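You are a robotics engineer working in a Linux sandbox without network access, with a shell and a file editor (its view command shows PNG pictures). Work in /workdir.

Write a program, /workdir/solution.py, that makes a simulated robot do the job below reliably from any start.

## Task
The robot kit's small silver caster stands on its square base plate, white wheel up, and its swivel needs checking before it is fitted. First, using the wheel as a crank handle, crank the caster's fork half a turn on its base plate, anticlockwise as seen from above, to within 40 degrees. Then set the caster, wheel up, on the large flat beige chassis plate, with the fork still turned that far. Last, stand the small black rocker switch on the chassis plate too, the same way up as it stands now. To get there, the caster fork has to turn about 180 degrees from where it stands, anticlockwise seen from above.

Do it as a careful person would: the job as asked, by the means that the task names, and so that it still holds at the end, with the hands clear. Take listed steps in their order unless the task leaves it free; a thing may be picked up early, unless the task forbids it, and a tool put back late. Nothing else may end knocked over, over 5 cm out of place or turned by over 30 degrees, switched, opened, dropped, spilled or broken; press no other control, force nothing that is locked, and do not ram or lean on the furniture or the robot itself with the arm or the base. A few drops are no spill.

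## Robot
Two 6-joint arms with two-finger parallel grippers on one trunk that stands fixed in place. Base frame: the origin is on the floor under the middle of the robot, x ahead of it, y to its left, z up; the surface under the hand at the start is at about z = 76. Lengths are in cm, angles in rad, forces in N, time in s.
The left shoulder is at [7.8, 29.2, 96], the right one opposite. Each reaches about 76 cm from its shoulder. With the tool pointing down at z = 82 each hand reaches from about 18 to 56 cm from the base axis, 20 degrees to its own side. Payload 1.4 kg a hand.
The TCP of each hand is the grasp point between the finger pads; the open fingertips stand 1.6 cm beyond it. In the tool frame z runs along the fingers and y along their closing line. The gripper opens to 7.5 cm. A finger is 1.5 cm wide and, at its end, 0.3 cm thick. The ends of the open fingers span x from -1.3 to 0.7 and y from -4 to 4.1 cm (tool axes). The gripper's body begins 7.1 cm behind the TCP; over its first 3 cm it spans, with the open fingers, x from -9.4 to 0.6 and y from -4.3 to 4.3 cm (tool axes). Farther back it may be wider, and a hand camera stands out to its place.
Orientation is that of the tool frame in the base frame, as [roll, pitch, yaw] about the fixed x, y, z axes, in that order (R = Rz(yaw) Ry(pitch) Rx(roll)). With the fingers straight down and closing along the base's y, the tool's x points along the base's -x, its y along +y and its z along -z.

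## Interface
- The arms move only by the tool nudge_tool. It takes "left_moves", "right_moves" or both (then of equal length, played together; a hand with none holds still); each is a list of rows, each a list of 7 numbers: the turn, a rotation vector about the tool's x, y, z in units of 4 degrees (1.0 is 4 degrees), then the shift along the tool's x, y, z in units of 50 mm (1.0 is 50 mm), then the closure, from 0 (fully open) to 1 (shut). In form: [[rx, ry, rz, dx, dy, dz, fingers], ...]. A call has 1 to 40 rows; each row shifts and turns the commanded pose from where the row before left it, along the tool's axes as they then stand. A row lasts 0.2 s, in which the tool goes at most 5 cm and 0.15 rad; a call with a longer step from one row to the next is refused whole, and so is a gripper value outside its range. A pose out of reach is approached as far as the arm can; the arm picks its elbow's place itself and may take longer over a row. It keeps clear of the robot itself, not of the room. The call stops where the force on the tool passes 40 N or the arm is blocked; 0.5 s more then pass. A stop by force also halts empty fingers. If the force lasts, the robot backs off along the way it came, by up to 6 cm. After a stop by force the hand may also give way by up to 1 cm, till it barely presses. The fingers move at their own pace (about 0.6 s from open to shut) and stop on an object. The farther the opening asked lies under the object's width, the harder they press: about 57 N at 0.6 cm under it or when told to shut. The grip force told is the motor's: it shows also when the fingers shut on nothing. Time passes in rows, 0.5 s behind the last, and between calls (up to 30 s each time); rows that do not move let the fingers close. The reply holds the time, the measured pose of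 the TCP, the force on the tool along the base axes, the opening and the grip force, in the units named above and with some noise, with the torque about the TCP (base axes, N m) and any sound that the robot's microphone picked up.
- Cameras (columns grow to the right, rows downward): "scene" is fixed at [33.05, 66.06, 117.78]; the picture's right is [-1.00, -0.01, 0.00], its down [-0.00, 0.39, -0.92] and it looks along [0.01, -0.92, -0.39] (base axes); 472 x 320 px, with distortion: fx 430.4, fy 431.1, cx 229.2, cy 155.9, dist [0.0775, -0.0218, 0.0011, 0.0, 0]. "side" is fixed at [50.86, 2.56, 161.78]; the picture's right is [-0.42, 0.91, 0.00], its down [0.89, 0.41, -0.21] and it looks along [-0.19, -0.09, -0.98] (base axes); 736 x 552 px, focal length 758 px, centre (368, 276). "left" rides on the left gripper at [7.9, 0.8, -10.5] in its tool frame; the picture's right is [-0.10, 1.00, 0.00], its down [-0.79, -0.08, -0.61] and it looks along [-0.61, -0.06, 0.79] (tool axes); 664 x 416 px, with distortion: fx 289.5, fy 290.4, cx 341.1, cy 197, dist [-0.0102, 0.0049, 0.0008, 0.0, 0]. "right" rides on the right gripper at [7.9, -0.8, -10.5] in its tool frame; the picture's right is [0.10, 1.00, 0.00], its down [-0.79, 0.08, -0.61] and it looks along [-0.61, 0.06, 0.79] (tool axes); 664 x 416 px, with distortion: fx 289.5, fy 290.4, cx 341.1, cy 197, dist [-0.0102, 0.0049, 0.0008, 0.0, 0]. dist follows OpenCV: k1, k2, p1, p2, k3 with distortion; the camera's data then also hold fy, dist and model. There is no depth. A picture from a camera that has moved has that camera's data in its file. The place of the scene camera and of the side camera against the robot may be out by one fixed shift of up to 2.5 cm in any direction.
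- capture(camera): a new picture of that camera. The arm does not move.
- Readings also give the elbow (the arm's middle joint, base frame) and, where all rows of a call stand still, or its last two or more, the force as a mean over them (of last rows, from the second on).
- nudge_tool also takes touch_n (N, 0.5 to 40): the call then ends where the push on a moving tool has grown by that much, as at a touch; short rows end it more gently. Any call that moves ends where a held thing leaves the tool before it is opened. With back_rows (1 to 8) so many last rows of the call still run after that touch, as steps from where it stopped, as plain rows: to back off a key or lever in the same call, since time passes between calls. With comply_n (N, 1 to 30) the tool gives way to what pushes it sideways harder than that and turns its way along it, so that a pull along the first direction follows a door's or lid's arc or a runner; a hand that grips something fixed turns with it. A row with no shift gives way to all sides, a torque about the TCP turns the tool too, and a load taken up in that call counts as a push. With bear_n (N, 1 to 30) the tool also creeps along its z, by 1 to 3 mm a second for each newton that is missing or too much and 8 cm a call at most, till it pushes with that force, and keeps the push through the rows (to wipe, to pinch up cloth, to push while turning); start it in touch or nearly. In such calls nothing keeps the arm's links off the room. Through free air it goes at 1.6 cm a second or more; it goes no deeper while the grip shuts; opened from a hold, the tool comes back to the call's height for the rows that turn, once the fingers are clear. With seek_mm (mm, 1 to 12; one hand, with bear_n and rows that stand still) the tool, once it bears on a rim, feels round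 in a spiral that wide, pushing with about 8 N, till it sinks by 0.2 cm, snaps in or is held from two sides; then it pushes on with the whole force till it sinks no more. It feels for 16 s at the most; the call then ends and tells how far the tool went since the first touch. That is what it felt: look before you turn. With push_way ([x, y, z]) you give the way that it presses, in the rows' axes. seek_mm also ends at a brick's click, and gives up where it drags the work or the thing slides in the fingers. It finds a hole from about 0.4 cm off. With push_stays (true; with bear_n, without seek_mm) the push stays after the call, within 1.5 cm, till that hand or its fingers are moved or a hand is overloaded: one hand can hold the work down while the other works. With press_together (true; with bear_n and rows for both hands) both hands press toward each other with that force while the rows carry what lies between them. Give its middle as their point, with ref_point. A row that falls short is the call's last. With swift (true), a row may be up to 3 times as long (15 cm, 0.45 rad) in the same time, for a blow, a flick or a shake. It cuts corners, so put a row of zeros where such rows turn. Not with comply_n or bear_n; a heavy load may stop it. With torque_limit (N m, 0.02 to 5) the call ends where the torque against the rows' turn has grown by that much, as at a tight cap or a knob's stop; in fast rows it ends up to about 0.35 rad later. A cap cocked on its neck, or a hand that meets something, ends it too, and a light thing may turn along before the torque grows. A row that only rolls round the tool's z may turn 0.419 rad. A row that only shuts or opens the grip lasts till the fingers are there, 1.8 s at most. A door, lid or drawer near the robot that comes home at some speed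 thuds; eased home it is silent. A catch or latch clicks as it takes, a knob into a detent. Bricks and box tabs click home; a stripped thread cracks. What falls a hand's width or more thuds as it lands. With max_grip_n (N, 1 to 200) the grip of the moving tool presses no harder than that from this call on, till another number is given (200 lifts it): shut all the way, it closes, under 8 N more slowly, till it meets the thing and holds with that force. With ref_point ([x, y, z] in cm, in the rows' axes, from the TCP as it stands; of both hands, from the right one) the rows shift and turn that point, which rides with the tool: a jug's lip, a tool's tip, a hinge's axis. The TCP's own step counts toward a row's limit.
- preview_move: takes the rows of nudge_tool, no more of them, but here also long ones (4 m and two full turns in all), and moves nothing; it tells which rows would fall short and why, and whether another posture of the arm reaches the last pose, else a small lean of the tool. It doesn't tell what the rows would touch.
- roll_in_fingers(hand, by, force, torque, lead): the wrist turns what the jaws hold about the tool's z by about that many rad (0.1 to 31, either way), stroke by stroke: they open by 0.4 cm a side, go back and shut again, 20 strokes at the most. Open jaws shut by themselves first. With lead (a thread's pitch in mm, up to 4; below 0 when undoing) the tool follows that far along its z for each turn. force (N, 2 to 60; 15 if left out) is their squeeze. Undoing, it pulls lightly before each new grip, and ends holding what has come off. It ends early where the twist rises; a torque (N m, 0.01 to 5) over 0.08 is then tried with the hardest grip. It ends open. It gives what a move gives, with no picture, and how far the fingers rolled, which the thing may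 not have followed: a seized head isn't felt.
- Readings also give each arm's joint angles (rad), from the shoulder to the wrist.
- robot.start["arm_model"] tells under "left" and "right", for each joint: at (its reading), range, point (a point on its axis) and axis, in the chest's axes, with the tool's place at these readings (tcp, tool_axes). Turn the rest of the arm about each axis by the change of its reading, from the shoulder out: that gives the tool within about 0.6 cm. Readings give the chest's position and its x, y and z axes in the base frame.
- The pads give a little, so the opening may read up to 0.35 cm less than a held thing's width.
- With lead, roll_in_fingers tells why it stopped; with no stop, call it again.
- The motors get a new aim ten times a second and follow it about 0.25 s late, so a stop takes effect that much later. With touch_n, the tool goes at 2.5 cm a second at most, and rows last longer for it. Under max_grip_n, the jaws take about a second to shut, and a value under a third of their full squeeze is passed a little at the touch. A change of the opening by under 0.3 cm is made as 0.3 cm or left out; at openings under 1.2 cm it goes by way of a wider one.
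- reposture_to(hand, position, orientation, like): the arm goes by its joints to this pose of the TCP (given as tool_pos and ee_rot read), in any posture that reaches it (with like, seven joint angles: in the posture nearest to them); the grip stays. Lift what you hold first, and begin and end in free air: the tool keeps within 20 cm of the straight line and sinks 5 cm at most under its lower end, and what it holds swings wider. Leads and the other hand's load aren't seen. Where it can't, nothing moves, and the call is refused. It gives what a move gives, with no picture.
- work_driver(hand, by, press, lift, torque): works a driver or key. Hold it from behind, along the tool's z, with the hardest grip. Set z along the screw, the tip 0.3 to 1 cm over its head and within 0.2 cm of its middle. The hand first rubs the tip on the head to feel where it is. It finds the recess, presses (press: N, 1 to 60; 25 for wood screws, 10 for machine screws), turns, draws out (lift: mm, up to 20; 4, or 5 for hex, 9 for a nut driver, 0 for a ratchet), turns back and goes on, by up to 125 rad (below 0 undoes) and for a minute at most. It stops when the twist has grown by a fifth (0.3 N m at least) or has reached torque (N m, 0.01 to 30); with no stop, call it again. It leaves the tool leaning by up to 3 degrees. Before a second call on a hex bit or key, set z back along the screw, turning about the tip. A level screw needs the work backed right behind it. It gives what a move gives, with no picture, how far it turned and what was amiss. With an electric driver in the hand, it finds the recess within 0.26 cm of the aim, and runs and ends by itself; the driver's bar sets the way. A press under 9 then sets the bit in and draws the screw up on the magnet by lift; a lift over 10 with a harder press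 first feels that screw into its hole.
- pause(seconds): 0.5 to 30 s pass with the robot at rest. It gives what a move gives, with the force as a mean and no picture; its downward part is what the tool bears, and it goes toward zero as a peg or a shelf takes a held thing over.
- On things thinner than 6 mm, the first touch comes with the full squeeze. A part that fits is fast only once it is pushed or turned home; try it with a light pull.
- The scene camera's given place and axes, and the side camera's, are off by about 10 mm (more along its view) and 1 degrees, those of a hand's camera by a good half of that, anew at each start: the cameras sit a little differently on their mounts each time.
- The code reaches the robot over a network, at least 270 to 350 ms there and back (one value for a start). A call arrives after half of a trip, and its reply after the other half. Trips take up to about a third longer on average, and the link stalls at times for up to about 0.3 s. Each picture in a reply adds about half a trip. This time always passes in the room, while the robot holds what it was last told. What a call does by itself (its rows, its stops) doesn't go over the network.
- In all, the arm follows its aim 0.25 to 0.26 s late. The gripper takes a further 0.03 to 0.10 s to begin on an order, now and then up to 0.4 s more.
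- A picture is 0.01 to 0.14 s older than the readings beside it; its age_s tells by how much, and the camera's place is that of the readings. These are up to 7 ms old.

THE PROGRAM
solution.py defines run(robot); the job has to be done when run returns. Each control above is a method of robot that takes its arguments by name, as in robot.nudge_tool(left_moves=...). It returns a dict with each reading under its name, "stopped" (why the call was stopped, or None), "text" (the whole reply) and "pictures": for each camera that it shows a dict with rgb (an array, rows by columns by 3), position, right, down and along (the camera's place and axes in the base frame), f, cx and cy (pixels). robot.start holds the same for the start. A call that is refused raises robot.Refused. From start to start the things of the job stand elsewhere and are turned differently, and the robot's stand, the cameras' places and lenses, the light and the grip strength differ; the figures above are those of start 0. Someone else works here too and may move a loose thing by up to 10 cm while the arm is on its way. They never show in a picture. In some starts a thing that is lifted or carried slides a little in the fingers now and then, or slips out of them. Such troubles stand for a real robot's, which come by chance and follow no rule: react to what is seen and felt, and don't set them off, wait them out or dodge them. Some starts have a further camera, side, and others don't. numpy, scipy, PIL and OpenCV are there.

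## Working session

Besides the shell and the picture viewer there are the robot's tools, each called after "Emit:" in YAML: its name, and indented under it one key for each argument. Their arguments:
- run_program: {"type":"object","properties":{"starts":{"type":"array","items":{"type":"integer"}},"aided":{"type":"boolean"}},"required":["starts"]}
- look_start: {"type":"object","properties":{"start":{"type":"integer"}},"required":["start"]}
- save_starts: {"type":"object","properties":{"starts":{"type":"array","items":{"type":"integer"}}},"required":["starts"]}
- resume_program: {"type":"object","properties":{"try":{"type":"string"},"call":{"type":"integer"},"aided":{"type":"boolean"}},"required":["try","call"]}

Start 0 reads:
time: 0.0
left_tool_pos: [28.3, 17.74, 100.01]
left_ee_rot: [3.134, 0.0, 3.138]
left_wrist_force: [0.0, 0.1, -0.6]
left_wrist_torque: [-0.01, -0.03, -0.03]
left_finger_gap: 7.5
left_gripper_force: 0.1
left_joint angles: [0.433, 0.086, 0.0, 1.656, 1.401, 1.576, 0.431]
left_elbow: [9.9, 28.2, 122.3]
right_tool_pos: [32.57, -7.32, 93.09]
right_ee_rot: [-3.136, 0.003, -3.138]
right_wrist_force: [0.5, 0.1, 0.5]
right_wrist_torque: [-0.03, 0.01, 0.0]
right_finger_gap: 7.5
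right_gripper_force: 0.0
right_joint angles: [0.635, 0.443, 0.0, 1.477, 1.222, 1.578, 0.63]
right_elbow: [16.69, -22.08, 119.9]
chest position: [0.01, -0.0, 95.99]
chest axes: [[1.0, -0.0002, 0.0], [0.0002, 1.0, 0.0], [0.0, 0.0, 1.0]]
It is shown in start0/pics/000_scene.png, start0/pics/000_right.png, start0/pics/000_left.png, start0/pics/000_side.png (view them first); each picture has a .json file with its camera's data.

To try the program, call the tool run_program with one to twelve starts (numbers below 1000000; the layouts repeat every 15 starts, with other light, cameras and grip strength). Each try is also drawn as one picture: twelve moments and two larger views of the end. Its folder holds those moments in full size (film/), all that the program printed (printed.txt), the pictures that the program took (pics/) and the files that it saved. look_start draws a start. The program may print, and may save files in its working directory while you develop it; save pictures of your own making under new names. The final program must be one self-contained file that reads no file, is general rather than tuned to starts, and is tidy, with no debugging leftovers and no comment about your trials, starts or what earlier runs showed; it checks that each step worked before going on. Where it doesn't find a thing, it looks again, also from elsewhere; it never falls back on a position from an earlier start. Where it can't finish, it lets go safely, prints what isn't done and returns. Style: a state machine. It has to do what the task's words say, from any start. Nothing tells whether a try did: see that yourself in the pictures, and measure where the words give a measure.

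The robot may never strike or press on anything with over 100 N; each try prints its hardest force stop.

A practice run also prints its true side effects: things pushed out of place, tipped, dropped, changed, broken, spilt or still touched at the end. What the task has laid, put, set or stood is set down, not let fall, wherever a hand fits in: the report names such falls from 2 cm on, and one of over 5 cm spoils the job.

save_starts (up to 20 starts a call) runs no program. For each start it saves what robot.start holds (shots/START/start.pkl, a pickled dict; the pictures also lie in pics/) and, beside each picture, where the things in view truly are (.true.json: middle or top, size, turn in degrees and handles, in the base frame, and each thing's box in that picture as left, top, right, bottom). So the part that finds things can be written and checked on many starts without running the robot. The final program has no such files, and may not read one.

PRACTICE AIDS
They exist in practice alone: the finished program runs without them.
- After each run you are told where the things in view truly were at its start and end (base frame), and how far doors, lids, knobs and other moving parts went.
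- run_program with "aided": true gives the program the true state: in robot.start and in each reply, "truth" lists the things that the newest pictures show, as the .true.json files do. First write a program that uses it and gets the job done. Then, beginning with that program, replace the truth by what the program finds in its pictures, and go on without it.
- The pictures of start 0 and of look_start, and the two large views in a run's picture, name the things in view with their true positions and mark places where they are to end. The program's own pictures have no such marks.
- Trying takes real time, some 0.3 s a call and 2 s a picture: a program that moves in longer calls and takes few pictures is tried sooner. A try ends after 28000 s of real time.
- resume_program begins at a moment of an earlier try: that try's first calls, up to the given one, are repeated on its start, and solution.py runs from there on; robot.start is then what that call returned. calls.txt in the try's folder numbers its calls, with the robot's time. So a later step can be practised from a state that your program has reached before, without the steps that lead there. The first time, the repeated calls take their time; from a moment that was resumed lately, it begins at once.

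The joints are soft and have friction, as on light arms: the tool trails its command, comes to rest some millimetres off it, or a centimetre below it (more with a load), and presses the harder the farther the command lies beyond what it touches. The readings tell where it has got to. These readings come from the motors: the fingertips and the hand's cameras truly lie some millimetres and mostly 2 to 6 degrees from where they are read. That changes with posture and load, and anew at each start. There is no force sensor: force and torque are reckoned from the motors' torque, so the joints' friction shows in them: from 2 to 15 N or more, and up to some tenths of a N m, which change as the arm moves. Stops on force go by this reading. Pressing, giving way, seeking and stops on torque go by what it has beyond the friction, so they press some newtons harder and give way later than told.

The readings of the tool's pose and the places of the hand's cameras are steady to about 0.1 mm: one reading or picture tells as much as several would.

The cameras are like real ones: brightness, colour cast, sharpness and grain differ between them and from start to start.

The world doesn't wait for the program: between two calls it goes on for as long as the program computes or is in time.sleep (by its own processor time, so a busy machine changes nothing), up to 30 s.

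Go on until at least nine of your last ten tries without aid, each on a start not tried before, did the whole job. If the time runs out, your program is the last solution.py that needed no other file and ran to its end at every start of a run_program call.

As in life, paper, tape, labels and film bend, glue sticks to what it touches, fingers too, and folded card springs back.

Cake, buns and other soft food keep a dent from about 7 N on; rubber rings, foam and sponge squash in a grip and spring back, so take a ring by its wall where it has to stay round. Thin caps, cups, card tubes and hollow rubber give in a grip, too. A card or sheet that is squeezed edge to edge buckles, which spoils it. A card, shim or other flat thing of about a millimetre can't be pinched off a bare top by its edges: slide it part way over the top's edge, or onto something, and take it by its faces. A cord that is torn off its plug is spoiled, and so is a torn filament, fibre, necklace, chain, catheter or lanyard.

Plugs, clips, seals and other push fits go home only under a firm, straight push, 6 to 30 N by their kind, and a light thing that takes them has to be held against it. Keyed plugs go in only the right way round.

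```bash
cd /workdir; ls -laR . | head -50; cat start0/pics/*.json; nproc; python3 -c "import cv2, scipy, numpy; print(cv2.__version__, scipy.__version__, numpy.__version__)"; pip list 2>/dev/null
```

```text
.:
total 16
drwxr-xr-x  4 agent agent 4096 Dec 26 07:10 .
drwxr-xr-x 22 root  root  4096 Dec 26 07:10 ..
drwxr-xr-x  2 agent agent 4096 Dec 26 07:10 pics
drwxr-xr-x  3 agent agent 4096 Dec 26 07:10 start0

./pics:
total 8
drwxr-xr-x 2 agent agent 4096 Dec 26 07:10 .
drwxr-xr-x 4 agent agent 4096 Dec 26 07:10 ..

./start0:
total 12
drwxr-xr-x 3 agent agent 4096 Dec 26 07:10 .
drwxr-xr-x 4 agent agent 4096 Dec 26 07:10 ..
drwxr-xr-x 2 agent agent 4096 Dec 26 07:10 pics

./start0/pics:
total 1684
drwxr-xr-x 2 agent agent   4096 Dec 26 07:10 .
drwxr-xr-x 3 agent agent   4096 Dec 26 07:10 ..
-rw-r--r-- 1 agent agent    269 Jan  1  1970 000_left.json
-rw-r--r-- 1 agent agent 354598 Jan  1  1970 000_left.png
-rw-r--r-- 1 agent agent    271 Jan  1  1970 000_right.json
-rw-r--r-- 1 agent agent 430826 Jan  1  1970 000_right.png
-rw-r--r-- 1 agent agent    272 Jan  1  1970 000_scene.json
-rw-r--r-- 1 agent agent 242760 Jan  1  1970 000_scene.png
-rw-r--r-- 1 agent agent    194 Jan  1  1970 000_side.json
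-rw-r--r-- 1 agent agent 661409 Jan  1  1970 000_side.png
{"position": [20.48, 18.48, 110.6], "right": [0.1009, 0.9949, 0.007], "down": [0.7871, -0.084, 0.6111], "along": [0.6085, -0.0563, -0.7915], "f": 289.5, "cx": 341.1, "cy": 197.0, "fy": 290.4, "dist": [-0.0102, 0.0049, 0.0008, 0.0, 0], "model": "radial", "age_s": 0.089}{"position": [24.68, -8.16, 103.51], "right": [-0.1017, 0.9948, -0.0041], "down": [0.7848, 0.0828, 0.6142], "along": [0.6113, 0.0593, -0.7892], "f": 289.5, "cx": 341.1, "cy": 197.0, "fy": 290.4, "dist": [-0.0102, 0.0049, 0.0008, 0.0, 0], "model": "radial", "age_s": 0.08}{"position": [33.05, 66.06, 117.78], "right": [-0.9999, -0.0114, 0.0], "down": [-0.0044, 0.3884, -0.9215], "along": [0.0105, -0.9214, -0.3885], "f": 430.4, "cx": 229.2, "cy": 155.9, "fy": 431.1, "dist": [0.0775, -0.0218, 0.0011, 0.0, 0], "model": "radial", "age_s": 0.099}{"position": [50.86, 2.56, 161.78], "right": [-0.4159, 0.9094, 0.0], "down": [0.8885, 0.4063, -0.2134], "along": [-0.1941, -0.0887, -0.977], "f": 758.3, "cx": 368.0, "cy": 276.0, "age_s": 0.081}2
4.12.0 1.16.1 2.3.5
```

View /workdir/start0/pics/000_scene.png

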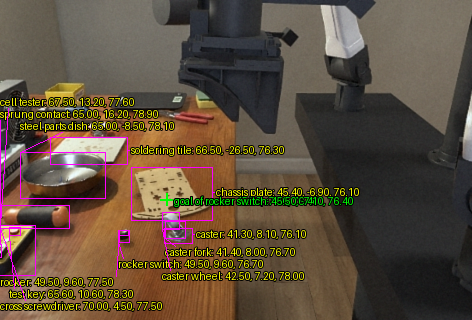

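View /workdir/start0/pics/000_right.png

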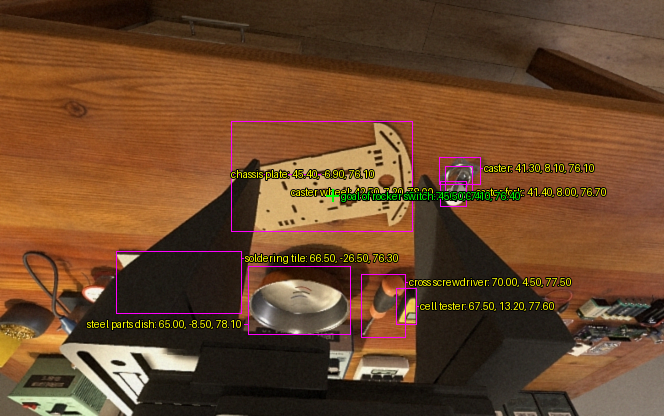

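View /workdir/start0/pics/000_left.png

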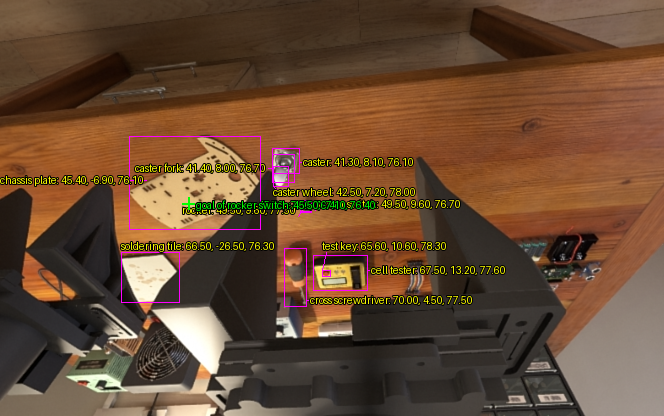

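View /workdir/start0/pics/000_side.png

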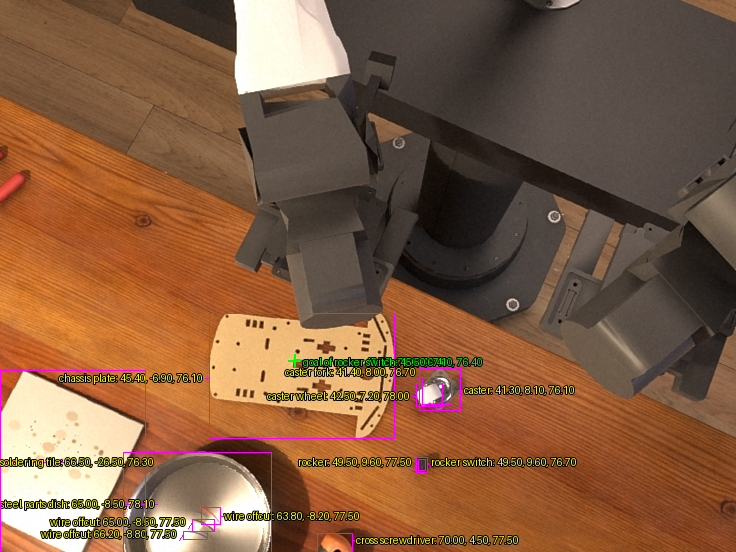

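Emit:
save_starts:
  starts: [0,1,2,3,4,5,6,7,8,9,10,11,12,13,14,15,16,17,18,19]

```text
shots/0: start.pkl, pics/000_scene.true.json, pics/000_right.true.json, pics/000_left.true.json, pics/000_side.true.json
shots/1: start.pkl, pics/000_scene.true.json, pics/000_right.true.json, pics/000_left.true.json, pics/000_side.true.json
shots/2: start.pkl, pics/000_scene.true.json, pics/000_right.true.json, pics/000_left.true.json, pics/000_side.true.json
shots/3: start.pkl, pics/000_scene.true.json, pics/000_right.true.json, pics/000_left.true.json, pics/000_side.true.json
shots/4: start.pkl, pics/000_scene.true.json, pics/000_right.true.json, pics/000_left.true.json, pics/000_side.true.json
shots/5: start.pkl, pics/000_scene.true.json, pics/000_right.true.json, pics/000_left.true.json, pics/000_side.true.json
shots/6: start.pkl, pics/000_scene.true.json, pics/000_right.true.json, pics/000_left.true.json, pics/000_side.true.json
shots/7: start.pkl, pics/000_scene.true.json, pics/000_right.true.json, pics/000_left.true.json, pics/000_side.true.json
shots/8: start.pkl, pics/000_scene.true.json, pics/000_right.true.json, pics/000_left.true.json, pics/000_side.true.json
shots/9: start.pkl, pics/000_scene.true.json, pics/000_right.true.json, pics/000_left.true.json, pics/000_side.true.json
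shots/10: start.pkl, pics/000_scene.true.json, pics/000_right.true.json, pics/000_left.true.json, pics/000_side.true.json
shots/11: start.pkl, pics/000_scene.true.json, pics/000_right.true.json, pics/000_left.true.json, pics/000_side.true.json
shots/12: start.pkl, pics/000_scene.true.json, pics/000_right.true.json, pics/000_left.true.json, pics/000_side.true.json
shots/13: start.pkl, pics/000_scene.true.json, pics/000_right.true.json, pics/000_left.true.json, pics/000_side.true.json
shots/14: start.pkl, pics/000_scene.true.json, pics/000_right.true.json, pics/000_left.true.json, pics/000_side.true.json
shots/15: start.pkl, pics/000_scene.true.json, pics/000_right.true.json, pics/000_left.true.json, pics/000_side.true.json
shots/16: start.pkl, pics/000_scene.true.json, pics/000_right.true.json, pics/000_left.true.json, pics/000_side.true.json
shots/17: start.pkl, pics/000_scene.true.json, pics/000_right.true.json, pics/000_left.true.json, pics/000_side.true.json
shots/18: start.pkl, pics/000_scene.true.json, pics/000_right.true.json, pics/000_left.true.json, pics/000_side.true.json
shots/19: start.pkl, pics/000_scene.true.json, pics/000_right.true.json, pics/000_left.true.json, pics/000_side.true.json
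```

```bash
cd /workdir; ls shots/0 shots/0/pics; cat shots/0/pics/000_side.true.json; echo; python3 -c "
import pickle
d=pickle.load(open('shots/0/start.pkl','rb'))
for k,v in d.items():
    if k=='pictures':
        for c,p in v.items(): print(c,{a:(b if a!='rgb' else b.shape) for a,b in p.items()})
    else: print(k,repr(v))
"
```

```text
shots/0:
pics
start.pkl

shots/0/pics:
000_left.json
000_left.png
000_left.true.json
000_right.json
000_right.png
000_right.true.json
000_scene.json
000_scene.png
000_scene.true.json
000_side.json
000_side.png
000_side.true.json
{"time_s": 0.0, "things": [{"name": "caster fork", "centre": [41.4, 8.0, 76.7], "moves": "turns", "axis": [0.0, 0.0, 1.0], "pivot": [41.3, 8.1, 76.3], "now": -0.0, "shut_open": [0.0, 360.0], "box": [422, 377, 451, 404]}, {"name": "caster", "centre": [41.3, 8.1, 76.1], "size": [3.4, 3.7, 0.3], "yaw": -110.0, "tilt": 0, "foot_top_z": [76.0, 76.3], "box": [419, 368, 460, 410]}, {"name": "chassis plate", "centre": [45.4, -6.9, 76.1], "size": [20.5, 14.6, 0.3], "yaw": -71.0, "tilt": 0, "foot_top_z": [76.0, 76.3], "box": [209, 313, 394, 438]}, {"name": "rocker switch", "centre": [49.5, 9.6, 76.7], "size": [1.6, 1.1, 1.4], "yaw": 26.0, "tilt": 0, "foot_top_z": [76.0, 77.4], "box": [416, 457, 427, 472]}, {"name": "caster wheel", "centre": [42.5, 7.2, 78.0], "moves": "turns", "axis": [-0.6, -0.8, 0.0], "pivot": [42.5, 7.2, 78.0], "now": 0.0, "shut_open": [0.0, 360.0], "box": [416, 383, 442, 406]}, {"name": "rocker", "centre": [49.5, 9.6, 77.5], "moves": "turns", "axis": [-0.45, 0.9, 0.0], "pivot": [49.5, 9.6, 77.4], "now": 11.0, "shut_open": [11.0, -11.0], "box": [418, 459, 425, 470]}, {"name": "wire offcut", "centre": [63.8, -8.2, 77.5], "size": [2.6, 0.2, 0.2], "yaw": -104.0, "tilt": 127, "foot_top_z": [77.3, 77.7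], "box": [201, 507, 220, 524]}, {"name": "wire offcut", "centre": [65.0, -8.5, 77.5], "size": [2.6, 0.2, 0.2], "yaw": -92.0, "tilt": 127, "foot_top_z": [77.3, 77.7], "box": [192, 519, 214, 531]}, {"name": "steel parts dish", "centre": [65.0, -8.5, 78.1], "size": [15.0, 14.6, 4.2], "yaw": -90.0, "tilt": 0, "foot_top_z": [76.0, 80.2], "box": [123, 452, 271, 552]}, {"name": "wire offcut", "centre": [66.2, -8.8, 77.5], "size": [2.6, 0.2, 0.2], "yaw": -80.0, "tilt": 127, "foot_top_z": [77.3, 77.7], "box": [183, 531, 207, 539]}, {"name": "test key", "centre": [65.6, 10.6, 78.3], "moves": "slides", "axis": [0.0, 0.0, -1.0], "now": -0.0, "shut_open": [0.0, 0.3]}, {"name": "cross screwdriver", "centre": [70.0, 4.5, 77.5], "size": [20.4, 3.4, 3.1], "yaw": -4.0, "tilt": 0, "foot_top_z": [76.0, 79.1], "handles": [[64.4, 4.9, 77.5]], "box": [317, 533, 352, 552]}, {"name": "sprung contact", "centre": [65.0, 16.2, 78.9], "moves": "slides", "axis": [-1.0, 0.0, 0.0], "now": 0.0, "shut_open": [0.0, 0.3]}, {"name": "soldering tile", "centre": [66.5, -26.5, 76.3], "size": [15.0, 15.0, 0.7], "yaw": -88.0, "tilt": 0, "foot_top_z": [76.0, 76.7], "box": [0, 370, 145, 552]}, {"name": "cell tester", "centre": [67.5, 13.2, 77.6], "size": [9.9, 8.1, 3.3], "yaw": -90.0, "tilt": 0, "foot_top_z": [76.0, 79.3]}]}
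stopped None
text 'time: 0.0\nleft_tool_pos: [28.3, 17.74, 100.01]\nleft_ee_rot: [3.134, 0.0, 3.138]\nleft_wrist_force: [0.0, 0.1, -0.6]\nleft_wrist_torque: [-0.01, -0.03, -0.03]\nleft_finger_gap: 7.5\nleft_gripper_force: 0.1\nleft_joint angles: [0.433, 0.086, 0.0, 1.656, 1.401, 1.576, 0.431]\nleft_elbow: [9.9, 28.2, 122.3]\nright_tool_pos: [32.57, -7.32, 93.09]\nright_ee_rot: [-3.136, 0.003, -3.138]\nright_wrist_force: [0.5, 0.1, 0.5]\nright_wrist_torque: [-0.03, 0.01, 0.0]\nright_finger_gap: 7.5\nright_gripper_force: 0.0\nright_joint angles: [0.635, 0.443, 0.0, 1.477, 1.222, 1.578, 0.63]\nright_elbow: [16.69, -22.08, 119.9]\nchest position: [0.01, -0.0, 95.99]\nchest axes: [[1.0, -0.0002, 0.0], [0.0002, 1.0, 0.0], [0.0, 0.0, 1.0]]'
time 0.0
left_tool_pos [28.3, 17.74, 100.01]
left_ee_rot [3.134, 0.0, 3.138]
left_wrist_force [0.0, 0.1, -0.6]
left_wrist_torque [-0.01, -0.03, -0.03]
left_finger_gap 7.5
left_gripper_force 0.1
left_joint angles [0.433, 0.086, 0.0, 1.656, 1.401, 1.576, 0.431]
left_elbow [9.9, 28.2, 122.3]
right_tool_pos [32.57, -7.32, 93.09]
right_ee_rot [-3.136, 0.003, -3.138]
right_wrist_force [0.5, 0.1, 0.5]
right_wrist_torque [-0.03, 0.01, 0.0]
right_finger_gap 7.5
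right_gripper_force 0.0
right_joint angles [0.635, 0.443, 0.0, 1.477, 1.222, 1.578, 0.63]
right_elbow [16.69, -22.08, 119.9]
chest position [0.01, -0.0, 95.99]
chest axes [[1.0, -0.0002, 0.0], [0.0002, 1.0, 0.0], [0.0, 0.0, 1.0]]
scene {'position': array([ 33.05,  66.06, 117.78]), 'right': array([-0.9999, -0.0114,  0.    ]), 'down': array([-0.0044,  0.3884, -0.9215]), 'along': array([ 0.0105, -0.9214, -0.3885]), 'f': 430.4, 'cx': 229.2, 'cy': 155.9, 'fy': 431.1, 'dist': array([ 0.0775, -0.0218,  0.0011,  0.    ,  0.    ]), 'model': 'radial', 'age_s': 0.099, 'rgb': (320, 472, 3)}
right {'position': array([ 24.68,  -8.16, 103.51]), 'right': array([-0.1017,  0.9948, -0.0041]), 'down': array([0.7848, 0.0828, 0.6142]), 'along': array([ 0.6113,  0.0593, -0.7892]), 'f': 289.5, 'cx': 341.1, 'cy': 197.0, 'fy': 290.4, 'dist': array([-0.0102,  0.0049,  0.0008,  0.    ,  0.    ]), 'model': 'radial', 'age_s': 0.08, 'rgb': (416, 664, 3)}
left {'position': array([ 20.48,  18.48, 110.6 ]), 'right': array([0.1009, 0.9949, 0.007 ]), 'down': array([ 0.7871, -0.084 ,  0.6111]), 'along': array([ 0.6085, -0.0563, -0.7915]), 'f': 289.5, 'cx': 341.1, 'cy': 197.0, 'fy': 290.4, 'dist': array([-0.0102,  0.0049,  0.0008,  0.    ,  0.    ]), 'model': 'radial', 'age_s': 0.089, 'rgb': (416, 664, 3)}
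side {'position': array([ 50.86,   2.56, 161.78]), 'right': array([-0.4159,  0.9094,  0.    ]), 'down': array([ 0.8885,  0.4063, -0.2134]), 'along': array([-0.1941, -0.0887, -0.977 ]), 'f': 758.3, 'cx': 368.0, 'cy': 276.0, 'age_s': 0.081, 'rgb': (552, 736, 3)}
arm_model {'left': {'at': [0.43371, 0.08587, 0.0, 1.65632, 1.40167, 1.57673, 0.43075], 'range': [[-2.58309, 3.01942], [-1.53589, 2.05949], [0.0, 0.0], [0.03491, 3.05433], [-1.53589, 1.53589], [0.03491, 3.10669], [-2.05949, 2.05949]], 'point': [[6.0, 30.0, -4.09], [7.81, 29.16, 0.0], [7.81, 29.16, 0.0], [9.87, 28.21, 26.3], [32.7, 17.63, 28.04], [36.27, 15.98, 20.63], [32.69, 17.66, 17.11]], 'axis': [[0.0, 0.0, -1.0], [0.4202, 0.9074, 0.0], [0.0, 0.0, 0.0], [0.4202, 0.9074, 0.0], [0.4202, 0.9074, 0.0], [0.9074, -0.4202, -0.0022], [-0.0005, -0.0063, 1.0]], 'slides': [False, False, False, False, False, False, False], 'tcp': [28.3, 17.76, 4.01], 'tool_axes': [[-1.0, 0.0029, -0.0005], [0.0029, 1.0, 0.0063], [0.0005, 0.0063, -1.0]]}, 'right': {'at': [0.63513, 0.44262, 0.0, 1.4769, 1.22173, 1.57708, 0.63059], 'range': [[-2.58309, 3.01942], [-1.53589, 2.05949], [0.0, 0.0], [0.03491, 3.05433], [-1.53589, 1.53589], [0.03491, 3.10669], [-2.05949, 2.05949]], 'point': [[6.0, -30.0, -4.09], [7.61, -28.81, 0.0], [7.61, -28.81, 0.0], [16.71, -22.1, 23.86], [36.9, -7.23, 21.12], [40.08, -4.88, 13.73], [36.92, -7.24, 10.19]], 'axis': [[0.0, 0.0, 1.0], [-0.5933, 0.805, 0.0], [0.0, 0.0, 0.0], [-0.5933, 0.805, 0.0], [-0.5933, 0.805, 0.0], [-0.805, -0.5933, -0.0005], [0.0041, -0.0047, -1.0]], 'slides': [False, False, False, False, False, False, False], 'tcp': [32.57, -7.33, -2.92], 'tool_axes': [[-1.0, -0.0045, -0.004], [-0.0045, 1.0, -0.0048], [0.0041, -0.0047, -1.0]]}}
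```

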